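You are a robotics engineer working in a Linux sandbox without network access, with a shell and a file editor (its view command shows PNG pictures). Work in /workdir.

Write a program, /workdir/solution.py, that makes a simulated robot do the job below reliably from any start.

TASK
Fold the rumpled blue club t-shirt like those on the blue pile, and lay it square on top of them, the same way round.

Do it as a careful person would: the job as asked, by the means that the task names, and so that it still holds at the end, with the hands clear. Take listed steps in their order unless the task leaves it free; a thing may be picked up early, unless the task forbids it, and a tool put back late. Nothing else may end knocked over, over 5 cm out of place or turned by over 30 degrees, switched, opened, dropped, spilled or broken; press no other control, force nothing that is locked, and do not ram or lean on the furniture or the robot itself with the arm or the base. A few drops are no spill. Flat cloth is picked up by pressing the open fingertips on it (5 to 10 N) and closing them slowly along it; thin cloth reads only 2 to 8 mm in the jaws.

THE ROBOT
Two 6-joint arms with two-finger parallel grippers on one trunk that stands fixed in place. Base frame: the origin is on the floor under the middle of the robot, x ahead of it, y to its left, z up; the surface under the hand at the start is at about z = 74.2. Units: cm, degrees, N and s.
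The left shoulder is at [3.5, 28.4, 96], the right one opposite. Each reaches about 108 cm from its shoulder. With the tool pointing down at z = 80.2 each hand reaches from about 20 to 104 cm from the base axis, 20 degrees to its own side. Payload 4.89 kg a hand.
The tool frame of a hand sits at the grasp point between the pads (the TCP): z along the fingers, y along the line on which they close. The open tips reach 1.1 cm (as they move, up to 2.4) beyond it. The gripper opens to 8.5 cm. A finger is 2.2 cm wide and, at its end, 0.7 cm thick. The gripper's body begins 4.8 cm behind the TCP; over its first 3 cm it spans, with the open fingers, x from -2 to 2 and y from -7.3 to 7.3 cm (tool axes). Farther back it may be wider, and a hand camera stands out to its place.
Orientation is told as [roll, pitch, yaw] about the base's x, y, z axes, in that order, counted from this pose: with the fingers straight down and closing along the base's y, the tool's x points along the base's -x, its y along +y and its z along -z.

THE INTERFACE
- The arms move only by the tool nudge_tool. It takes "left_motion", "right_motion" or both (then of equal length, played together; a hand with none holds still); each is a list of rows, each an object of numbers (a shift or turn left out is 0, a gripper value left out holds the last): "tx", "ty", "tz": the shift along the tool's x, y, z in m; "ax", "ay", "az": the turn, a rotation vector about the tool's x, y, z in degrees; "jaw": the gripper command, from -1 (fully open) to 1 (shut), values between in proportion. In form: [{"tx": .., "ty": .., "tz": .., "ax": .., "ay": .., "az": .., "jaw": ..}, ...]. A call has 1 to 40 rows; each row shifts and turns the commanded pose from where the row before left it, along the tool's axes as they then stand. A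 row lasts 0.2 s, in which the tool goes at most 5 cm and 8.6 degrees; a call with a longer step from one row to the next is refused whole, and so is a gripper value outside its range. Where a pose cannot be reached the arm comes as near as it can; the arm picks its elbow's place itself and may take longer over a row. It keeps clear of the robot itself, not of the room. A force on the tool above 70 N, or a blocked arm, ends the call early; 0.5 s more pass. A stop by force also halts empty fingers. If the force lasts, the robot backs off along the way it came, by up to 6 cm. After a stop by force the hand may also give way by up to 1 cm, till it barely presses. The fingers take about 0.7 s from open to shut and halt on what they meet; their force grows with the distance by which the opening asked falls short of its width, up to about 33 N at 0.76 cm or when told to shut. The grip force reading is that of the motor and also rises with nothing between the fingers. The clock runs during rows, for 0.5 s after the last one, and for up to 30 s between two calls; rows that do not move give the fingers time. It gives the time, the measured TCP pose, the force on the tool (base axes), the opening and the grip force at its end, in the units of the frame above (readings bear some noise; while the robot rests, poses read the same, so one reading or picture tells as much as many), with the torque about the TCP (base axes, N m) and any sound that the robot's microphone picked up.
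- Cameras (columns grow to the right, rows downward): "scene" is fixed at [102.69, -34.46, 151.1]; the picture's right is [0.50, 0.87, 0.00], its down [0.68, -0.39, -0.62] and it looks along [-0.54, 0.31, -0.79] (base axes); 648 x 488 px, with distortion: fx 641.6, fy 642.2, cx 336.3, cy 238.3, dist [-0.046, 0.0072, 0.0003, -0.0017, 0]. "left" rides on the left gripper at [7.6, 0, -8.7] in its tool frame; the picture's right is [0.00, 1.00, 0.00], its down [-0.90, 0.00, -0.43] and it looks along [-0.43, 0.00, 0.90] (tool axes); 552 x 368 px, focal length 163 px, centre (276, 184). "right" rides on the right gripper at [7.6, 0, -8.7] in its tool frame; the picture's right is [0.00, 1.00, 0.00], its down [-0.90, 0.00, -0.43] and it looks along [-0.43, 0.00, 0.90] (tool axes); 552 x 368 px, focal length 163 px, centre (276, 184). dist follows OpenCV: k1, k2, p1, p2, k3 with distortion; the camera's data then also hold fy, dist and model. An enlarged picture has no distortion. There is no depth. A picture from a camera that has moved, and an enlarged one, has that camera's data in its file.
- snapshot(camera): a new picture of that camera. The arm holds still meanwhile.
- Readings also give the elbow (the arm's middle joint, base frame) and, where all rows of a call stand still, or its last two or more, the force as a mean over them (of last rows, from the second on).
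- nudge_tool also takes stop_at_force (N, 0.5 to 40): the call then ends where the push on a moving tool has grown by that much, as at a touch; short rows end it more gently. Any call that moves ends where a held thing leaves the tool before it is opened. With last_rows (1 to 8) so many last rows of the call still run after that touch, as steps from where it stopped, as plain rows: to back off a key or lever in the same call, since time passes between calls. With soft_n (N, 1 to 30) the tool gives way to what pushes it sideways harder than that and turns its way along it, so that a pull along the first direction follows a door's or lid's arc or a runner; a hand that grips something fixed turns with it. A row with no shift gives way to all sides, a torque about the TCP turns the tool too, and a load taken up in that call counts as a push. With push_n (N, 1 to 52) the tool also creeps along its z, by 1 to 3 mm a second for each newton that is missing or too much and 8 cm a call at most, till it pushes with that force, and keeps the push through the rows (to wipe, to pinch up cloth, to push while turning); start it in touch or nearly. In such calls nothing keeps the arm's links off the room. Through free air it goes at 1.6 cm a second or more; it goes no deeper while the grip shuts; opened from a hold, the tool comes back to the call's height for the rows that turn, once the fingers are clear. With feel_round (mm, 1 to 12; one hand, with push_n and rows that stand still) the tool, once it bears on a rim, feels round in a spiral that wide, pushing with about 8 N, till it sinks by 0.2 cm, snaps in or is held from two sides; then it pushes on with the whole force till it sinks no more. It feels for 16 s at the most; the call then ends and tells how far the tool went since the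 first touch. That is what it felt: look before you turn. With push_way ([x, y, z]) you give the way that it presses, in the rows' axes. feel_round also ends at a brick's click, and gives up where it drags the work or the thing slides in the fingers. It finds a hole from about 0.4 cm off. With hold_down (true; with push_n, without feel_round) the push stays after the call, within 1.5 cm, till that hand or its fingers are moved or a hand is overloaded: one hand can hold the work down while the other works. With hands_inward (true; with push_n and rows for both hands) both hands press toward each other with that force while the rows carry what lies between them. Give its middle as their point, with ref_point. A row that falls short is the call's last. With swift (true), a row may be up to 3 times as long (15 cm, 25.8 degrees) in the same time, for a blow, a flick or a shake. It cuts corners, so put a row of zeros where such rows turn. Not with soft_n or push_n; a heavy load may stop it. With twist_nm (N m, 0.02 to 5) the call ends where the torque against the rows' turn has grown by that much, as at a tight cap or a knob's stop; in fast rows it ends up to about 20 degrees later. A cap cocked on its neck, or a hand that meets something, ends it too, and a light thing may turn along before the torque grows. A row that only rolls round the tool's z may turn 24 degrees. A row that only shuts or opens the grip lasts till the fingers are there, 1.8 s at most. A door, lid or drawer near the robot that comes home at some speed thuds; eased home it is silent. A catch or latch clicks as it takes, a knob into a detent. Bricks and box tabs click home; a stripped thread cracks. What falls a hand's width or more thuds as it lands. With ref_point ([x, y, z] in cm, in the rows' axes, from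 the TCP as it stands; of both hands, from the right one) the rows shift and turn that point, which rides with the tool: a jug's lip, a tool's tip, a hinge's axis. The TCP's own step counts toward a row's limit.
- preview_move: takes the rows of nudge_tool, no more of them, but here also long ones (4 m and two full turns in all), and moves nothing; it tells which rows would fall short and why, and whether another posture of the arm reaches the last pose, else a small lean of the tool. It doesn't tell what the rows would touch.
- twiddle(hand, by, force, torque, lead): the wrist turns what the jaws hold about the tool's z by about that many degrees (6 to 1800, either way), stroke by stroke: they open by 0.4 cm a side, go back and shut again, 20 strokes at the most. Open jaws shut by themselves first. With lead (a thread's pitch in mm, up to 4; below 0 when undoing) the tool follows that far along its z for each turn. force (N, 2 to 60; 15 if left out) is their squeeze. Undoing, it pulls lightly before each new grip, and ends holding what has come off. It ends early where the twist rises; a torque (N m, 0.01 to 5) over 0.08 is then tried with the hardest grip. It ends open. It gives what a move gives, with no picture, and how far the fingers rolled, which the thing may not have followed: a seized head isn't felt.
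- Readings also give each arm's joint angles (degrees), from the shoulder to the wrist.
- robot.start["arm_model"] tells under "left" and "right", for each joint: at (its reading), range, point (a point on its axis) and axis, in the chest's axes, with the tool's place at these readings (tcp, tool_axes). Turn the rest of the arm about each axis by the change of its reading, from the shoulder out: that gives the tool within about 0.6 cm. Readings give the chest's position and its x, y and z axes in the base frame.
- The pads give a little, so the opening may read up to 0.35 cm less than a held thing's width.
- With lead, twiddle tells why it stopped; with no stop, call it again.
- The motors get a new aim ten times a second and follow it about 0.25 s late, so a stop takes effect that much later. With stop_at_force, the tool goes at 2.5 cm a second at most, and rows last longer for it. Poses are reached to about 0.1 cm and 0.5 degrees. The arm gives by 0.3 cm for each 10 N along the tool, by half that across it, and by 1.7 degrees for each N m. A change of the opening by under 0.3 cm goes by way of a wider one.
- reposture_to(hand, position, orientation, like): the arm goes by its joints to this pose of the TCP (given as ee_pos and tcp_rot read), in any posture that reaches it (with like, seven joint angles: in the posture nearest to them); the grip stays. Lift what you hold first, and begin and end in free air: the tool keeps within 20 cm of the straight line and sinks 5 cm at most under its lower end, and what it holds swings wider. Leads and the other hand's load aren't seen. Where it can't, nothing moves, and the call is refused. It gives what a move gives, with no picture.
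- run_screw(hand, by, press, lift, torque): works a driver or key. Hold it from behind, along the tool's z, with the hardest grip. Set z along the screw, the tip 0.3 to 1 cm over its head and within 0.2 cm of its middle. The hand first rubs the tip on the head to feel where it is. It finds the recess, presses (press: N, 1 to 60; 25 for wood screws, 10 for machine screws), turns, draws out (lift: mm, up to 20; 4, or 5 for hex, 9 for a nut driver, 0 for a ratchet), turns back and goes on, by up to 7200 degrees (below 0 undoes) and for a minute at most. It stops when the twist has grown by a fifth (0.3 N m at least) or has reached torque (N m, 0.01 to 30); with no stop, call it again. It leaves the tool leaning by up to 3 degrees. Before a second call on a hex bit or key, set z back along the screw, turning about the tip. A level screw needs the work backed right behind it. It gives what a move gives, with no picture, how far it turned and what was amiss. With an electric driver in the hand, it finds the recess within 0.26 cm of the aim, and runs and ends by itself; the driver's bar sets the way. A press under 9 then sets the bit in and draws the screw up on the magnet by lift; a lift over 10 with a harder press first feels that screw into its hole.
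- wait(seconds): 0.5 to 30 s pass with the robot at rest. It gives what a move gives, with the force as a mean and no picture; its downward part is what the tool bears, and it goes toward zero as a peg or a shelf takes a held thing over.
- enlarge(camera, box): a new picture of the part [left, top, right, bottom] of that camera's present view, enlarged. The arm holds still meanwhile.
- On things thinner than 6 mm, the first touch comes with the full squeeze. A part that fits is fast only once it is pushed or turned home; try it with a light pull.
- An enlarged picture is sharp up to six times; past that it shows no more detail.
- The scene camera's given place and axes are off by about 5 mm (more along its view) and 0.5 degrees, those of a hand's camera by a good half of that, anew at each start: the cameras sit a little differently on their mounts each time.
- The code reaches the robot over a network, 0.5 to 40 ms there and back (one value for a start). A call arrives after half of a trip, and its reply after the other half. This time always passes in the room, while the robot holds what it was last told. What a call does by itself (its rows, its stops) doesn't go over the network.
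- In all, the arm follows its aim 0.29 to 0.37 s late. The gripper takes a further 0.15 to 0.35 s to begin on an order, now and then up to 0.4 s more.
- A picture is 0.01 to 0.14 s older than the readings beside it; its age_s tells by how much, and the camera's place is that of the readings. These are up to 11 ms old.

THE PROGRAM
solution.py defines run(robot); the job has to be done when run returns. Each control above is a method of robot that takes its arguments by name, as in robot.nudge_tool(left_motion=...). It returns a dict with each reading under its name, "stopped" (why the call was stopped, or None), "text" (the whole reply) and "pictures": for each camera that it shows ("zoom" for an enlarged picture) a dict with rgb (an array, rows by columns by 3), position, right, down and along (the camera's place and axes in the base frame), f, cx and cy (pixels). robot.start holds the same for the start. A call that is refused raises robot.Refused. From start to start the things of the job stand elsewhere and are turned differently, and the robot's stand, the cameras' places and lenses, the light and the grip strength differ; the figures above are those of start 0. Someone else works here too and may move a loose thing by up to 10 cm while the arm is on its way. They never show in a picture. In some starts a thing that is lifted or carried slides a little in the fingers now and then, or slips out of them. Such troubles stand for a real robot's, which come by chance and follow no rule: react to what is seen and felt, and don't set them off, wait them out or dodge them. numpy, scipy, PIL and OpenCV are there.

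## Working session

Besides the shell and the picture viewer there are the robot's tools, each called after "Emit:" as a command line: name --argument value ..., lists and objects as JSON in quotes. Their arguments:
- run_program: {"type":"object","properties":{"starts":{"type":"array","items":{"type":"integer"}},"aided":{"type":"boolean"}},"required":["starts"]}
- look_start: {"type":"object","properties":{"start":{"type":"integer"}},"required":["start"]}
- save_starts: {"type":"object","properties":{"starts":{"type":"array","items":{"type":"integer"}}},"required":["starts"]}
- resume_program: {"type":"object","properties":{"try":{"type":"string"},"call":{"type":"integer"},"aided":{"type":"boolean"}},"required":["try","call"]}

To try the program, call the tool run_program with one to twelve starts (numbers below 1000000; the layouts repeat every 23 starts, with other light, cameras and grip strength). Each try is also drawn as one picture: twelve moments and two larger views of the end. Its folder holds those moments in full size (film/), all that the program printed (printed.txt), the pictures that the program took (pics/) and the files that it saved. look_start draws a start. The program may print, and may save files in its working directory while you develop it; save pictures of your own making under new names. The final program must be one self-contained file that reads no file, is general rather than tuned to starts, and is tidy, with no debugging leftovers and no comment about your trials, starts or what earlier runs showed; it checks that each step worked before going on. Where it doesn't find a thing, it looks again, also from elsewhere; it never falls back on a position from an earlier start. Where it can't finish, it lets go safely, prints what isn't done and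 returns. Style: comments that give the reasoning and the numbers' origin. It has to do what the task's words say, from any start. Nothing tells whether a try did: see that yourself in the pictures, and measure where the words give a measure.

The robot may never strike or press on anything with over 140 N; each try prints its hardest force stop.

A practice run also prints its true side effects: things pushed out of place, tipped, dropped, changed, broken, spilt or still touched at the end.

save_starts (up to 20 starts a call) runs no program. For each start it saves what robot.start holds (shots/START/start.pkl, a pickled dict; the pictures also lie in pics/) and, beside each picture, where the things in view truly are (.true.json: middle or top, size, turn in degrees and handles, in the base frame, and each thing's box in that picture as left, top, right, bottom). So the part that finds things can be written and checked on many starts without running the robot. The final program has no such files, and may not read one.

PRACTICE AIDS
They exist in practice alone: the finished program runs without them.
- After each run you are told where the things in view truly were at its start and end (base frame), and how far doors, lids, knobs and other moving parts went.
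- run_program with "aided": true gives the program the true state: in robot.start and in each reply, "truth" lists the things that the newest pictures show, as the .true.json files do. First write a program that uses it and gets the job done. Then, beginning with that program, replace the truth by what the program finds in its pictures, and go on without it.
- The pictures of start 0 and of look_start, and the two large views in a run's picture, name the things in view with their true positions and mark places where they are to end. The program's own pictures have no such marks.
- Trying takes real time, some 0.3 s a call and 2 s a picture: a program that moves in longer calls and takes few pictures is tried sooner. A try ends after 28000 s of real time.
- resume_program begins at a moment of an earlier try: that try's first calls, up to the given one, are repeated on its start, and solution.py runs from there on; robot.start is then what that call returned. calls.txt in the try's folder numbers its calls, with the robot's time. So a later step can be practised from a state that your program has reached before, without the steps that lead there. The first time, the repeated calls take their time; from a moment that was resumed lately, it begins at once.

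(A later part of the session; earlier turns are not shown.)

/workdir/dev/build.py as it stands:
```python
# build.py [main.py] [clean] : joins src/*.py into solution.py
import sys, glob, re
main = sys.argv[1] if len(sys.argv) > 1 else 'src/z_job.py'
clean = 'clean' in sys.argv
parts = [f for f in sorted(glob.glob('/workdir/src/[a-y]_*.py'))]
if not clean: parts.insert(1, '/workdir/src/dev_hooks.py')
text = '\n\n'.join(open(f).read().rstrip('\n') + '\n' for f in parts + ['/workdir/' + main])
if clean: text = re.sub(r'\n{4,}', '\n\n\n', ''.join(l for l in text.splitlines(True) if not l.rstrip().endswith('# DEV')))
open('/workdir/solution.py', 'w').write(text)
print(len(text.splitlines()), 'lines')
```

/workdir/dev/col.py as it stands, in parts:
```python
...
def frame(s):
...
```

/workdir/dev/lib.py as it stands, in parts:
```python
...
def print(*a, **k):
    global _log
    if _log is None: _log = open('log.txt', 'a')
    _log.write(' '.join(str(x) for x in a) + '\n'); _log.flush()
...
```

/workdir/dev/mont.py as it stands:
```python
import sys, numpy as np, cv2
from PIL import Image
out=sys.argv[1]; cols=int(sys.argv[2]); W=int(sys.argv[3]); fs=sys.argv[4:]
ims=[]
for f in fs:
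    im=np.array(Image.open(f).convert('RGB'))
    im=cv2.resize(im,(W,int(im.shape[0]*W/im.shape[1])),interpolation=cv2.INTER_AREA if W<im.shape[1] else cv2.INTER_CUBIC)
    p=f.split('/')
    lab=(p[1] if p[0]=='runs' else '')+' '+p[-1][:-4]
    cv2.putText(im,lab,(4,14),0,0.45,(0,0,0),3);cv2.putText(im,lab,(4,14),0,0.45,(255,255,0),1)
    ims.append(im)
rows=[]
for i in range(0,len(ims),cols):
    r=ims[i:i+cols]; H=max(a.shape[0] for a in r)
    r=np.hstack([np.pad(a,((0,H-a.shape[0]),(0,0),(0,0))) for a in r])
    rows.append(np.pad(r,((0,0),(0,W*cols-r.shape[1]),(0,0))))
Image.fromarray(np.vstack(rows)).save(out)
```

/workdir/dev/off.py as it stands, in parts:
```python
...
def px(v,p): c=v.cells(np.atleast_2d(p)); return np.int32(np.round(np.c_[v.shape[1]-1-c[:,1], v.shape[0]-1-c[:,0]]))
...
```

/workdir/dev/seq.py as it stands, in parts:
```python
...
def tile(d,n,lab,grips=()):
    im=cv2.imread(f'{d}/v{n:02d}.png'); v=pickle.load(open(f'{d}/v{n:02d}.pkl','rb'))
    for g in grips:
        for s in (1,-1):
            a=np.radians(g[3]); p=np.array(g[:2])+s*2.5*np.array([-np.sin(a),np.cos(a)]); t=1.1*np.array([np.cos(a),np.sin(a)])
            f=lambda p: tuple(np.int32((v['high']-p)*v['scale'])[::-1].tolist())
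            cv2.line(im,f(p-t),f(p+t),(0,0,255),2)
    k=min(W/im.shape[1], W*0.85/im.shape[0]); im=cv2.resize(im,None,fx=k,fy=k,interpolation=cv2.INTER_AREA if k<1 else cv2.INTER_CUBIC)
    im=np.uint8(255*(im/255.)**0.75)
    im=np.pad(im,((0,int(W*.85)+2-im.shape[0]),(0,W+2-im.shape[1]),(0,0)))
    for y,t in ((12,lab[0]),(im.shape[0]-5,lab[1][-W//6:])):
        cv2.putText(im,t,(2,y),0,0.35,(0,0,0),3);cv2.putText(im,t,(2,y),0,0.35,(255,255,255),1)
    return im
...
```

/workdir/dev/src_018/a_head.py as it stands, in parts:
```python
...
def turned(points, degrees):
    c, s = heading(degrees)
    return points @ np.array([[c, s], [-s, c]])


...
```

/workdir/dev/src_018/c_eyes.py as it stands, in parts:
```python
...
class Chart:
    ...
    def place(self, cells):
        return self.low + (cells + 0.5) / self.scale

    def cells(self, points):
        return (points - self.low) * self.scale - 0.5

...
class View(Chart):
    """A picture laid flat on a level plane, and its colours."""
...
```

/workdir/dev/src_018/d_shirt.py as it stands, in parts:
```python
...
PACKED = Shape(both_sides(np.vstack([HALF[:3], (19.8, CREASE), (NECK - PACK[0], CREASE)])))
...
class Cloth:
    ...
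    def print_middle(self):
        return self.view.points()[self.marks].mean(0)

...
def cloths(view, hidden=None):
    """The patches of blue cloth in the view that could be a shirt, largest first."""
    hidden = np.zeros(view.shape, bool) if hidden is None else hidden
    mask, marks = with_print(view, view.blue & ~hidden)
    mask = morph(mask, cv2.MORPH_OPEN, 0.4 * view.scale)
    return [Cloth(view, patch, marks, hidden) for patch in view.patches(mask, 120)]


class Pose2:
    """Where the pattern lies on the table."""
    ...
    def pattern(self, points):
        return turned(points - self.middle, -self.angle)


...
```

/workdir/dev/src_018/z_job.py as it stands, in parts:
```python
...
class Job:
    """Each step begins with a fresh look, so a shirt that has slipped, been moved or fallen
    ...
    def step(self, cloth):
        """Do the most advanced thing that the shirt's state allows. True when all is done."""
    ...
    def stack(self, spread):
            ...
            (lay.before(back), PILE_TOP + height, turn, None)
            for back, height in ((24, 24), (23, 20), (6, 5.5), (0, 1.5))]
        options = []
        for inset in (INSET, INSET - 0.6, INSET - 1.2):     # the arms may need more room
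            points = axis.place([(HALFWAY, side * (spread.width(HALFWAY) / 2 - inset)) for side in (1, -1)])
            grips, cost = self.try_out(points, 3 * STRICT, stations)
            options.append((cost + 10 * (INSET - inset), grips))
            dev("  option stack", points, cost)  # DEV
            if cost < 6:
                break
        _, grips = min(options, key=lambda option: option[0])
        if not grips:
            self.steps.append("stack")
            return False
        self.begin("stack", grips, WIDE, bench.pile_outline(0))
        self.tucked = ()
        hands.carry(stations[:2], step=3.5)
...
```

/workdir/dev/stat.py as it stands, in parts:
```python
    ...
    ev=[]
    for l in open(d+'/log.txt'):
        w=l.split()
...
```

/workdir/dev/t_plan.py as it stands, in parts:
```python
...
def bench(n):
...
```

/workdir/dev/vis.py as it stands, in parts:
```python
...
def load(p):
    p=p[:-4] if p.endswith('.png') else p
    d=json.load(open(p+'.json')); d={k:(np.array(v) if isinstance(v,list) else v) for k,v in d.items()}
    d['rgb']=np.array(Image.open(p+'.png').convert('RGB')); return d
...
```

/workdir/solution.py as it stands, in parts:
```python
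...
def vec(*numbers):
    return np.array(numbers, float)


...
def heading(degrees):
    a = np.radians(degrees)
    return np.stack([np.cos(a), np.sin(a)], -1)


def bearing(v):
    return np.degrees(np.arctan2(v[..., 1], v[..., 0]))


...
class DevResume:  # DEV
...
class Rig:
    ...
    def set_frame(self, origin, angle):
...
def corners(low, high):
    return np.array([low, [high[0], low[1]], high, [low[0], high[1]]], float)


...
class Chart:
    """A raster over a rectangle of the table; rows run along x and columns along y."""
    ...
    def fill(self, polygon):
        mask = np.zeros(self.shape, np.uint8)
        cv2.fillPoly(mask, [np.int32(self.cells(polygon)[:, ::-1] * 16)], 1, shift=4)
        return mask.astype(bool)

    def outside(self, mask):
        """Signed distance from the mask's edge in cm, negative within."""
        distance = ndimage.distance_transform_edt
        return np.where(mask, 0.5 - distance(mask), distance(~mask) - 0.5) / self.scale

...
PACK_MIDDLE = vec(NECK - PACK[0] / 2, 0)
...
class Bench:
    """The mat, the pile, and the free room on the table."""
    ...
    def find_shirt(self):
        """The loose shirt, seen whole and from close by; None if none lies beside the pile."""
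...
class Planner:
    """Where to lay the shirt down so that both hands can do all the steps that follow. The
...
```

View /workdir/dev/m.png

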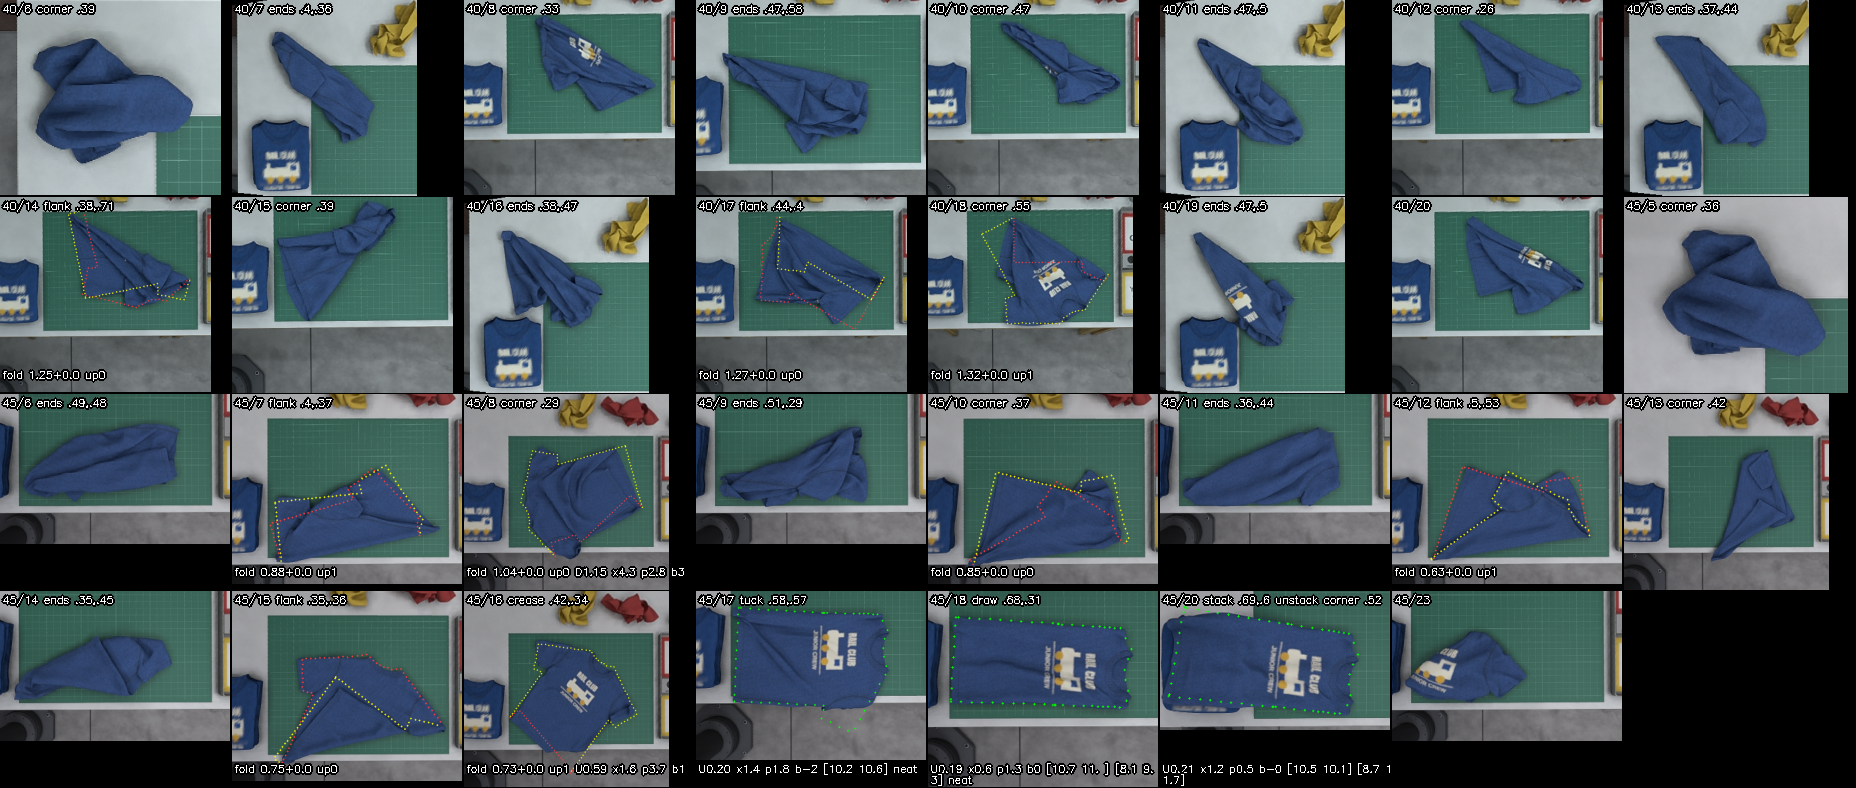

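View /workdir/runs/018_start87/film.png

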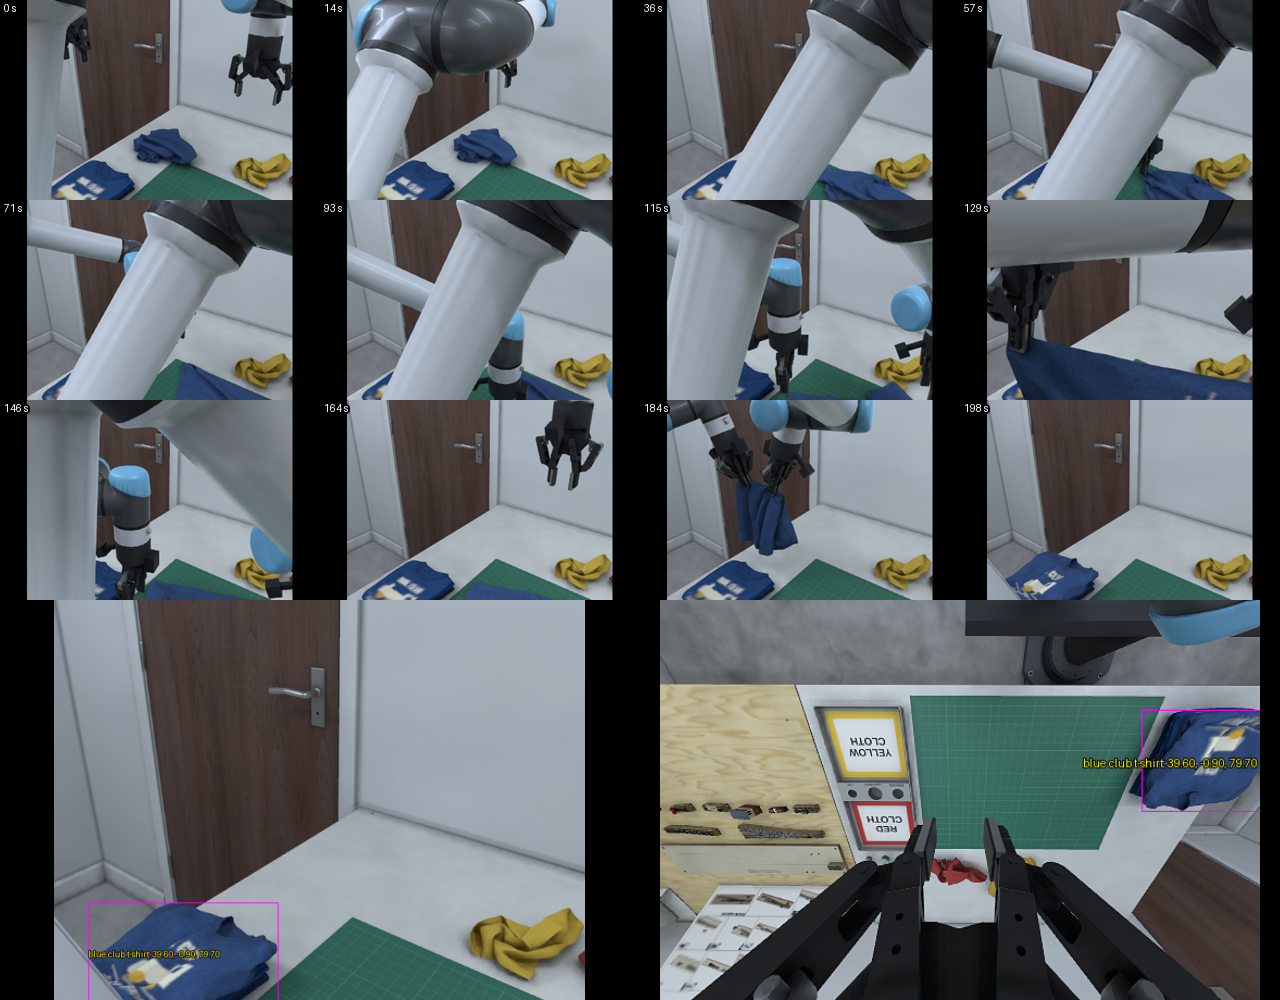

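```bash
cd /workdir && cat dev/off.py; cat > dev/final.py <<'E'
# final.py RUN starts : the last view of the pile, in the pile's frame, with the pile's outline and measures
import sys; sys.path.insert(0,'/workdir/dev')
from off import *
import glob, re
tiles=[]
for s in sys.argv[2:]:
    d=f'/workdir/runs/{sys.argv[1]}_start{s}'; n=0; sq=None
    for l in open(d+'/log.txt'):
        w=l.split()
        if l.startswith('view'): n=int(w[1])
        if l.startswith('pile') and w[1]!='None': m=re.match(r'pile \[(.*), (.*)\] (\S+)',l); P=list(map(float,m.groups()))
        if l.startswith('STATE'): st=l
        if l.startswith('SQUARE'): sq=(n,P,st,l)
    if not sq: continue
    n,P,st,l=sq; v=pickle.load(open(f'{d}/v{n:02d}.pkl','rb')); pile=S.Pose2(P[2],np.array(P[:2])-S.turned(S.PACK_MIDDLE,P[2]))
    view=S.View(v['camera'],v['low'],v['high'],v['z'],8); c=S.cloths(view)[0]; q=pile.pattern(c.points)-S.PACK_MIDDLE
    wid=[np.ptp(q[abs(q[:,0]-x)<.5,1]) for x in (-9,-4,1,6)]
    cr=[np.array(eval(re.sub(r'\s+',',',x.strip().replace('[ ','[').replace(' ]',']')))) for x in re.findall(r'\[.*?\]',st)]
    print(s,'x',q[:,0].min().round(1),q[:,0].max().round(1),'y',q[:,1].min().round(1),q[:,1].max().round(1),'widths',np.round(wid,1),'strip collar,hem',sum(cr).round(1),'print',(pile.pattern(c.print_middle())-S.PRINT).round(1),round(c.print_area))
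    im=np.ascontiguousarray(np.uint8(255*(view.rgb[::-1,::-1,::-1]/255.)**.75)); px=lambda p: np.int32(np.array(view.shape)[::-1]-1-view.cells(p)[:,::-1])
    for p in px(pile.place(S.PACKED.edge)): cv2.circle(im,tuple(p),1,(0,255,255),-1)
    cv2.putText(im,s,(4,16),0,.55,(0,0,255),2); tiles.append(cv2.resize(im,(300,330)))
while len(tiles)%6: tiles.append(tiles[0]*0)
cv2.imwrite('/workdir/dev/m.png',np.vstack([np.hstack(tiles[i:i+6]) for i in range(0,len(tiles),6)]))
E
python3 dev/final.py 018 29 31 57 38 85 87 42 43 44 122 45
```

```text
import sys, os, glob, pickle, re, json, numpy as np, cv2
sys.path.insert(0,'/workdir'); os.chdir('/workdir')
import solution as S
from PIL import Image
S.dev=lambda *a: None
def view(f, **k):
    d=pickle.load(open(f,'rb')); d.update(k); return S.View(d['camera'], d['low'], d['high'], d['z'], d['scale'])
def px(v,p): c=v.cells(np.atleast_2d(p)); return np.int32(np.round(np.c_[v.shape[1]-1-c[:,1], v.shape[0]-1-c[:,0]]))
def img(v): return np.ascontiguousarray(v.rgb[::-1,::-1])
def sheet(ims, cols, out='dev/m.png', W=None):
    if W: ims=[cv2.resize(a,(W,int(a.shape[0]*W/a.shape[1])),interpolation=cv2.INTER_AREA) for a in ims]
    H=max(a.shape[0] for a in ims); W=max(a.shape[1] for a in ims)
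    ims=[np.pad(a,((0,H-a.shape[0]+2),(0,W-a.shape[1]+2),(0,0))) for a in ims]
    while len(ims)%cols: ims.append(ims[0]*0)
    Image.fromarray(np.vstack([np.hstack(ims[i:i+cols]) for i in range(0,len(ims),cols)])).save(out)
def label(im,t,row=0):
    cv2.putText(im,t,(3,13+14*row),0,0.42,(0,0,0),3);cv2.putText(im,t,(3,13+14*row),0,0.42,(255,255,255),1)
def draw_fold(im, v, f):
    E=S.PATTERN.edge; top=(f.beyond(E)>0)==f.flap_on_top
    for q,t in zip(px(v,f.where(E)),top): cv2.circle(im,tuple(q),1,(255,255,0) if t else (255,60,60),-1)
    for p,c in (((S.NECK,0),(255,0,255)),((S.HEM,S.FLANK),(0,255,255)),((S.HEM,-S.FLANK),(0,255,255))): cv2.circle(im,tuple(px(v,f.where(np.array(p,float)))[0]),4,c,1)
29 x -10.9 12.5 y -11.8 11.1 widths [18.1 19.5 21.  22.8] strip collar,hem [18.  19.5] print [1.7 0.5] 90
31 x -10.8 11.7 y -11.1 10.1 widths [17.4 18.4 19.9 21.1] strip collar,hem [18.7 17.2] print [ 1.  -0.3] 88
57 x -10.6 11.6 y -11.2 10.8 widths [17.9 19.5 21.1 21.9] strip collar,hem [19.4 17.9] print [ 0.6 -1.7] 73
38 x -11.4 11.4 y -11.5 11.3 widths [18.9 21.  22.4 22.4] strip collar,hem [17.8 18. ] print [0.5 0.2] 88
85 x -10.9 11.6 y -10.9 11.6 widths [18.6 19.8 21.1 22.5] strip collar,hem [19.1 18.8] print [0.6 0.2] 95
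87 x -11.0 11.7 y -10.8 11.7 widths [18.  19.  19.9 22.5] strip collar,hem [18.5 18.1] print [ 0.3 -0.7] 80
42 x -11.4 11.6 y -11.4 10.4 widths [19.1 19.6 21.3 21.6] strip collar,hem [18.2 18.9] print [ 1.2 -0.8] 91
43 x -11.7 11.0 y -10.7 11.9 widths [18.6 19.6 21.6 22.4] strip collar,hem [18.7 18. ] print [-0.5 -0.3] 93
44 x -10.7 11.1 y -10.9 11.9 widths [18.4 18.9 20.4 22.4] strip collar,hem [19.  18.7] print [ 0.8 -0.3] 88
122 x -11.5 10.9 y -11.5 10.5 widths [19.1 20.1 21.4 21.8] strip collar,hem [17.3 19.3] print [-0.2 -0.8] 92
45 x -10.9 12.7 y -11.7 11.7 widths [17.3 20.8 22.6 23.2] strip collar,hem [19.2 21.8] print [ 2.1 -2.7] 89
```

View /workdir/dev/m.png

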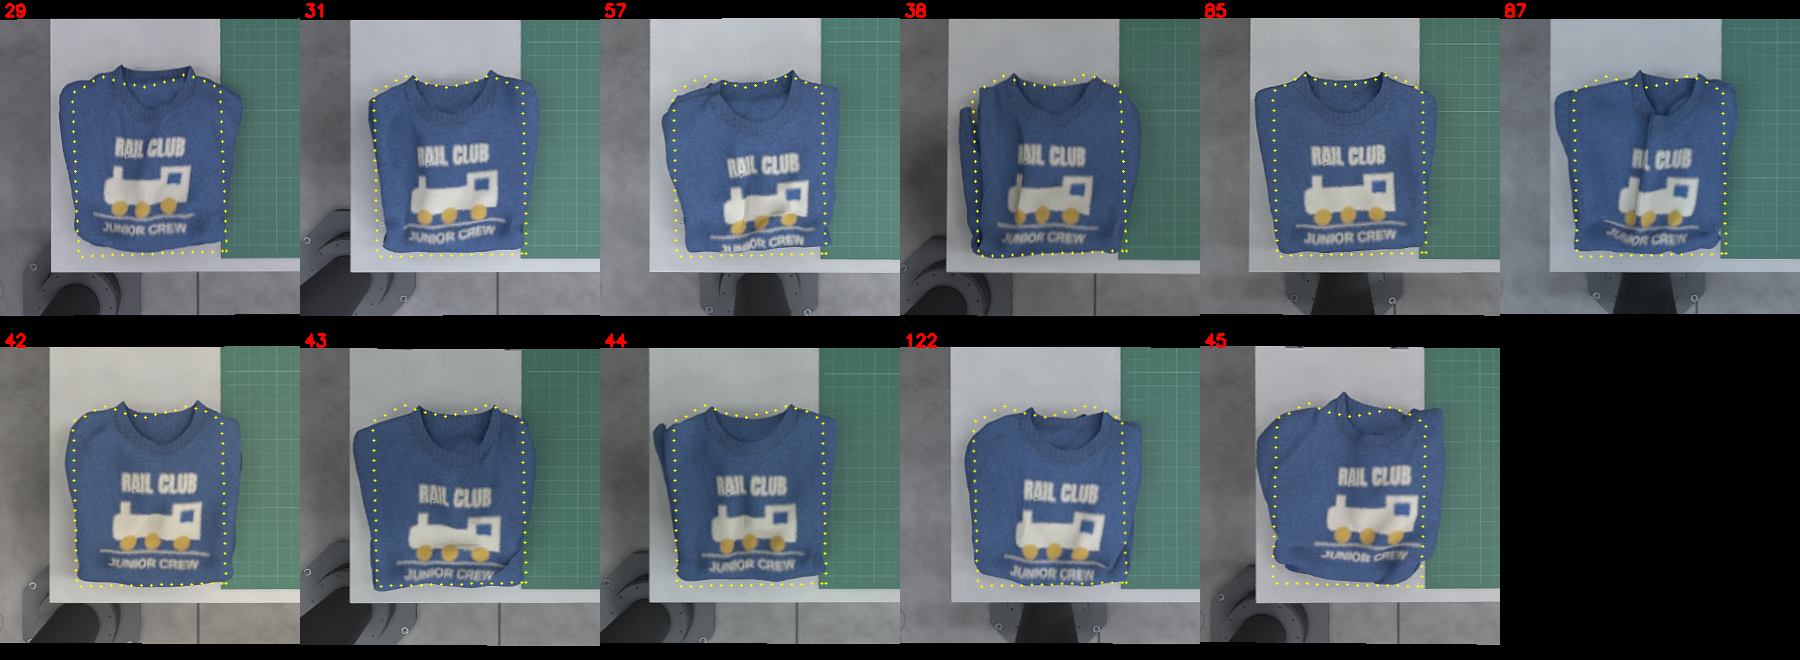

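```bash
cd /workdir && ls runs/018_start85 runs/018_start85/pics | head -70 | tr '\n' ' '; echo; cat shots/0/pics/*scene*.true.json | head -60; tail -30 runs/018_start85/calls.txt | cut -c1-150; cat dev/xs.sh dev/x.json
```

```text
runs/018_start85: calls.txt film film.png log.txt pics printed.txt s05.png s06.png s07.png s08.png s09.png s10.png s11.png solution.py v01.pkl v01.png v02.pkl v02.png v03.pkl v03.png v04.pkl v04.png v05.pkl v05.png v06.pkl v06.png v07.pkl v07.png v08.pkl v08.png v09.pkl v09.png v10.pkl v10.png v11.pkl v11.png v12.pkl v12.png v13.pkl v13.png  runs/018_start85/pics: 000_left.json 000_left.png 000_right.json 000_right.png 000_scene.json 000_scene.png 002_zoom.json 002_zoom.png 004_zoom.json 004_zoom.png 007_zoom.json 007_zoom.png 009_zoom.json 009_zoom.png 012_zoom.json 012_zoom.png 023_zoom.json 023_zoom.png 039_zoom.json 039_zoom.png 053_zoom.json 053_zoom.png 068_zoom.json 068_zoom.png 082_zoom.json 082_zoom.png 092_zoom.json 
{"time_s": 0.0, "things": [{"name": "blue club t-shirt", "centre": [78.2, -9.6, 76.2], "corners": [[68.8, -4.8, 74.6], [76.6, -23.2, 77.3], [89.7, -2.9, 74.7], [75.7, 2.2, 76.4]], "top_z": 80.3, "box": [302, 326, 526, 472]}, {"name": "folded blue t-shirt", "centre": [50.0, -11.2, 77.1], "size": [18.9, 22.9, 2.1], "yaw": -89.0, "tilt": 0, "foot_top_z": [76.1, 78.2], "box": [214, 177, 379, 319]}, {"name": "folded blue t-shirt", "centre": [51.0, -10.8, 75.0], "size": [18.9, 22.9, 2.1], "yaw": -91.0, "tilt": 0, "foot_top_z": [73.8, 76.2], "box": [265, 260, 383, 327]}, {"name": "yellow polishing cloth", "centre": [89.4, -48.6, 75.7], "corners": [[82.2, -51.7, 75.5], [99.2, -55.3, 75.6], [99.3, -49.2, 74.1], [84.1, -41.1, 75.9]], "top_z": 79.9}]}52 160.5 s nudge_tool
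53 164.6 s nudge_tool
54 165.6 s nudge_tool
55 169.7 s nudge_tool
56 171.3 s nudge_tool
57 172.2 s nudge_tool
58 176.3 s nudge_tool
59 179.3 s nudge_tool
60 183.5 s nudge_tool
61 183.6 s enlarge
62 189.3 s nudge_tool
63 191.7 s nudge_tool
64 195.7 s nudge_tool
65 197.4 s nudge_tool
66 201.0 s nudge_tool
67 203.0 s nudge_tool
68 208.1 s nudge_tool
69 208.1 s enlarge
70 210.7 s nudge_tool
71 210.7 s enlarge
72 215.6 s nudge_tool
73 217.1 s nudge_tool
74 222.6 s nudge_tool
75 223.6 s nudge_tool
76 229.1 s nudge_tool
77 232.3 s nudge_tool
78 234.4 s nudge_tool
79 238.4 s nudge_tool
80 238.4 s enlarge
81 242.4 s nudge_tool
#!/bin/bash
d=$(ls -dt runs/0*_start* | head -1); echo $d; grep -E "push_n|span|Trace|Error" $d/log.txt $d/printed.txt | cut -c1-260 | sed 's/^[^:]*://'
n=$(ls $d/pics/*zoom.png | wc -l); fs=$(ls $d/pics/*zoom.png | tail -n ${1:-3} | head -n -1)
python3 dev/mont.py dev/m.png ${2:-3} ${3:-400} $fs $(ls $d/v*.png | tail -1)
{"y":7.0,"open":5.0,"press":8.5,"more":0,"end":2.4,"path":[[23,20],[6,5.5],[0,1.5]]}
```

```bash
cd /workdir && python3 dev/final.py 016 47 48 49 51 58 102; grep -A12 "STEP stack" runs/018_start85/log.txt | cut -c1-260; grep -B6 "STEP stack" runs/018_start85/log.txt | cut -c1-200
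```

```text
47 x -11.9 11.0 y -10.9 13.0 widths [19.8 19.8 22.9 21.9] strip collar,hem [19.1 18.5] print [0.6 0.9] 85
48 x -13.0 11.8 y -11.2 9.9 widths [18.4 20.6 20.6 20.6] strip collar,hem [18.3 17.6] print [-0.2 -0.4] 99
49 x -11.5 11.8 y -11.9 11.9 widths [20.2 21.4 23.4 22.7] strip collar,hem [17.9 18.2] print [ 0.5 -1.2] 90
51 x -11.5 11.5 y -12.4 11.3 widths [19.2 21.2 21.9 23.5] strip collar,hem [17.7 19. ] print [ 0.6 -0.2] 81
58 x -10.9 10.7 y -11.9 11.9 widths [18.8 20.8 22.8 23.5] strip collar,hem [18.6 18.4] print [0.2 0.1] 95
102 x -10.7 11.1 y -10.9 9.1 widths [17.3 18.3 19.3 19.8] strip collar,hem [17.6 18.2] print [ 0.6 -0.7] 92
STEP stack left [30.2, -22.1, 74.2, -159.7, -0.0, -0.0] right [20.9, -25.5, 74.6, 20.3, 18.8, 6.9]
   [ 215.6 real  1155] n=20    | l [30.4, -22.0, 84.1, -159.6, -4.3, -8.7] err 0.3 F [0.1, 0.8, 0.2] w5.03 g0.1 | r [21.3, -25.7, 84.6, 20.7, 18.7, 6.9] err 0.3 F [-0.3, -0.2, 0.5] w5.02 g0.0
   [ 217.1 real  1162] n=4    | l [30.3, -22.2, 74.7, -159.7, 0.2, -0.2] err 0.1 F [-0.6, -0.1, -0.2] w5.03 g0.1 | r [21.0, -25.5, 75.2, 20.2, 19.1, 7.0] err 0.0 F [-0.2, -0.0, 0.3] w5.02 g0.0
   [ 222.6 real  1249] n=7 {'push_n': 8.0}   | l [30.3, -22.2, 74.6, -159.7, 0.0, 0.2] err 0.2 F [-0.1, 1.2, 8.7] w0.71 g17.3 | r [21.2, -25.5, 74.9, 20.2, 18.8, 6.9] err 0.3 F [0.2, -1.4, 8.0] w0.74 g17.2
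   [ 223.6 real  1268] n=2    | l [30.2, -22.1, 75.7, -159.7, -0.4, -0.1] err 0.5 F [-0.3, 1.5, 0.1] w0.69 g15.8 | r [20.9, -25.5, 76.2, 20.2, 18.5, 7.0] err 0.4 F [-0.3, 0.1, 0.4] w0.64 g13.6
   [ 229.1 real  1342] n=23    | l [28.4, 15.6, 102.1, -88.9, 15.0, -13.5] err 0.1 F [0.4, -0.1, 0.1] w0.62 g15.3 | r [28.6, 5.7, 102.2, 91.3, -0.8, 19.7] err 0.1 F [0.3, -0.1, -1.0] w0.6 g12.9
   [ 232.3 real  1389] n=13    | l [4.5, 15.0, 79.8, -88.8, 14.6, -13.5] err 0.1 F [1.2, 0.4, 1.9] w0.68 g16.1 | r [4.9, 5.0, 79.8, 91.3, -0.4, 19.8] err 0.3 F [2.0, -0.3, 4.1] w0.7 g15.0
   [ 234.4 real  1412] n=4    | l [3.0, 14.9, 87.7, -88.8, 14.6, -13.6] err 0.1 F [-0.9, 0.4, 0.1] w3.49 g0.0 | r [3.3, 4.9, 87.6, 91.3, -0.4, 19.8] err 0.3 F [0.6, 0.6, -0.1] w3.51 g0.1
   [ 238.4 real  1414] n=16    | l [11.5, 67.5, 107.9, -0.2, -0.1, 0.0] err 0.2 F [0.4, 0.1, -0.2] w3.49 g0.0 | r [20.2, 10.3, 104.5, -0.1, -4.2, -0.2] err 0.1 F [0.4, 0.1, -0.1] w3.51 g0.0
view 13 eye [13.4, 10.4, 116.1]
SQUARE turn 1.5 shift 0.6 print 0.7 off 0.5 overhang 1.4 area 435.2
   [ 242.4 real  1416] n=12    | l [11.4, 67.4, 108.1, 0.3, -0.1, -0.0] err 0.1 F [-0.6, -0.2, -0.2] w3.49 g0.0 | r [11.4, -44.7, 107.9, -0.1, 0.3, 0.1] err 0.2 F [-0.3, 1.0, -0.1] w3.51 g0.1
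STATE 11 A815 P98 U0.20 x0.8 p0.7 b0 [9.8 9.1] [9.3 9.7] neat
   [ 210.7 real  1152] n=8    | l [11.3, 67.3, 108.0, 0.2, 0.0, -0.1] err 0.1 F [0.0, 0.0, 0.8] w3.58 g0.1 | r [20.0, 10.3, 101.4, -0.2, -4.2, 0.0] err 0.2 F [-0.1, 0.2, -0.4] w3.51 g0.0
view 12 eye [13.3, 10.3, 112.9]
pile [13.4, 10.2] 1.3 0.4
  halving [2.3] None [2.3]
  option stack [[30.2, -22.1], [20.4, -25.8]] 2.9
STEP stack left [30.2, -22.1, 74.2, -159.7, -0.0, -0.0] right [20.9, -25.5, 74.6, 20.3, 18.8, 6.9]
```

View /workdir/dev/m.png

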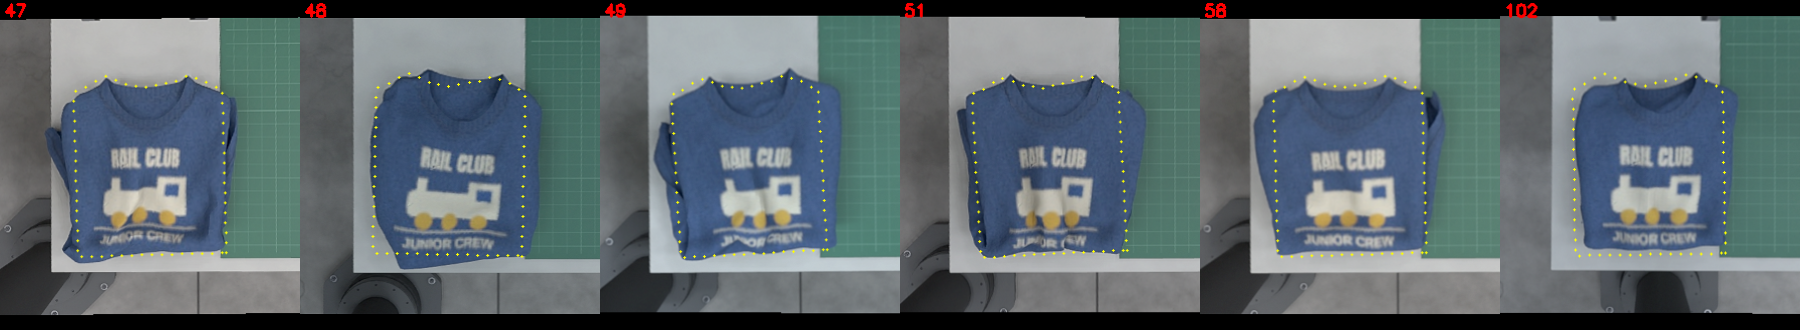

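```bash
cd /workdir && cat > dev/x_job.py <<'E'


def setup(robot):
    import sys
    sys.path.insert(0, '/workdir/dev'); here = os.getcwd(); import col; os.chdir('/workdir'); O, Rm, h = col.frame(START % 23); os.chdir(here)
    job = Job(DevResume(robot)); rig = job.rig; rig.set_frame(O, bearing(Rm[:, 0]))
    b = job.bench = Bench.__new__(Bench); b.rig = rig; b.pile = Pose2(1.4, vec(13.3, 10.2) - turned(PACK_MIDDLE, 1.4)); b.around = vec(-5, -70), vec(60, 32); b.expected = vec(-4, -52), vec(48, 6)
    b.far = vec(42.6, -55.7); b.mat = corners(vec(0, -55.7), vec(42.6, 0)); b.chart = Chart(vec(-35, -110), vec(92, 62), 1)
    heap = (np.array(h['centre'][:2]) - O) @ Rm + heading(np.arange(0, 360, 30)) * [10, 13]
    b.room = np.minimum(b.chart.outside(b.chart.fill(b.mat)) - 1.5, b.chart.outside(b.chart.fill(heap)) - 2)
    for a in rig.arms.values(): a.ground = b.ground
    job.planner = Planner(b)
    return job


def run(robot):
    import json
    X = json.load(open('/workdir/dev/x.json')); globals().update(X.get("set", {}))
    job = setup(robot); job.tucked = tuple(X["tucked"]); job.unstack = lambda: True
    for _ in range(X.get("steps", 1)):
        if job.step(job.bench.find_shirt()): break
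    else: job.bench.find_shirt()
    exec(X.get("after", ""))
E
cat > dev/xb.sh <<'E'
#!/bin/bash
cd /workdir; echo "$1" > dev/x.json; cat src/z_job.py dev/x_job.py > dev/x_main.py; python3 dev/build.py dev/x_main.py
E
bash dev/xb.sh '{"tucked":[1,-1],"set":{"INSET":5.3}}'; sed -i 's/if cost < 6:/if cost < 12:/' solution.py
```

```text
1932 lines
```

Emit:
resume_program --try "018_start85" --call 69 --aided true

```text
start 85: the program ran to its end; ended at 227 s after 12 calls; force stops 1, the hardest at 70 N; side effects: none; picture: runs/019_start85/film.png
truly, at the start (base frame, cm): blue club t-shirt middle [70.5, 1.5, 76.2]; yellow polishing cloth middle [79.4, -38.6, 75.7]
truly, at the end (base frame, cm): blue club t-shirt middle [59.4, -44.4, 76.1]; yellow polishing cloth middle [79.4, -38.6, 75.7]; red polishing cloth middle [78.2, -57.7, 75.9]; rail cleaner bottle middle [73.7, -74.8, 78.7], turned -90.0 degrees; swab tube middle [73.7, -80.9, 78.2], turned -90.0 degrees
truly, parts that move: door lever turns from 0 (shut) to 40 (open) degrees: -0 at the start, -0 to -0 on the way, -0 at the end
```

```bash
cd /workdir; cut -c1-280 runs/019_start85/log.txt; cat runs/019_start85/printed.txt; python3 dev/mont.py dev/m.png 3 500 runs/019_start85/v*.png
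```

```text
   [ 202.8 real   585] n=4    | l [10.9, 67.5, 107.9, 0.1, -0.0, 0.2] err 0.2 F [0.6, -0.1, 0.9] w3.47 g0.0 | r [28.9, -23.0, 115.7, -0.0, -3.9, 0.2] err 0.1 F [0.6, 0.3, 0.0] w3.48 g0.0
view 1 eye [22.0, -23.0, 127.2]
   [ 205.2 real   589] n=8    | l [10.9, 67.3, 108.0, -0.0, 0.2, -0.2] err 0.1 F [-0.2, 0.9, -0.9] w3.47 g0.0 | r [35.0, -41.7, 127.4, -0.0, -3.8, 0.3] err 0.2 F [-0.1, -0.4, -0.4] w3.48 g0.2
view 2 eye [28.2, -41.8, 138.8]
STATE 2 A631 P32 U0.93 x3.5 p5.9 b-0 [-2.5 32.9] [ 7.8 -0.3]
STATE 2 A631 P32 U0.93 x3.5 p5.9 b-0 [-2.5 32.9] [ 7.8 -0.3]
STEP corner right [11.0, -48.7, 74.2, -30.0, 0.0, -0.0]
   [ 209.0 real   593] n=12    | l [11.0, 67.4, 108.0, -0.0, -0.2, 0.1] err 0.0 F [0.5, 0.3, 0.9] w3.89 g0.1 | r [10.6, -48.7, 84.2, -30.1, -0.0, 0.1] err 0.4 F [0.5, 0.2, -0.5] w3.87 g0.0
   [ 210.5 real   596] n=4    | r [11.1, -48.7, 74.9, -30.0, -0.2, 0.0] err 0.2 F [0.4, 0.4, -0.5] w3.87 g0.0
   [ 213.9 real   613] n=7 {'push_n': 8.0}   | r [11.0, -48.7, 74.4, -30.0, 0.1, -0.5] err 0.4 F [-0.3, 3.0, 10.7] w0.3 g23.7
   [ 215.0 real   620] n=2    | r [11.0, -48.7, 76.0, -30.0, 0.0, 0.2] err 0.2 F [0.7, 0.0, 0.2] w0.3 g23.5
   [ 222.4 real   658] n=34    | r [29.6, -8.8, 75.4, -30.0, 0.1, 0.2] err 0.4 F [0.2, -0.5, 0.5] w0.3 g23.4
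   [ 224.5 real   668] n=4    | r [29.7, -7.5, 83.4, -30.0, 0.0, 0.2] err 0.2 F [0.5, 0.2, 0.4] w3.5 g0.1
   [ 227.0 real   669] n=9    | l [11.0, 67.5, 108.0, -0.0, -0.2, 0.1] err 0.1 F [-0.1, 0.1, -0.9] w3.89 g0.1 | r [37.0, -33.9, 97.3, -0.0, -4.1, 0.2] err 0.2 F [0.1, 0.1, -0.8] w3.5 g0.1
view 3 eye [30.2, -34.0, 108.8]
```

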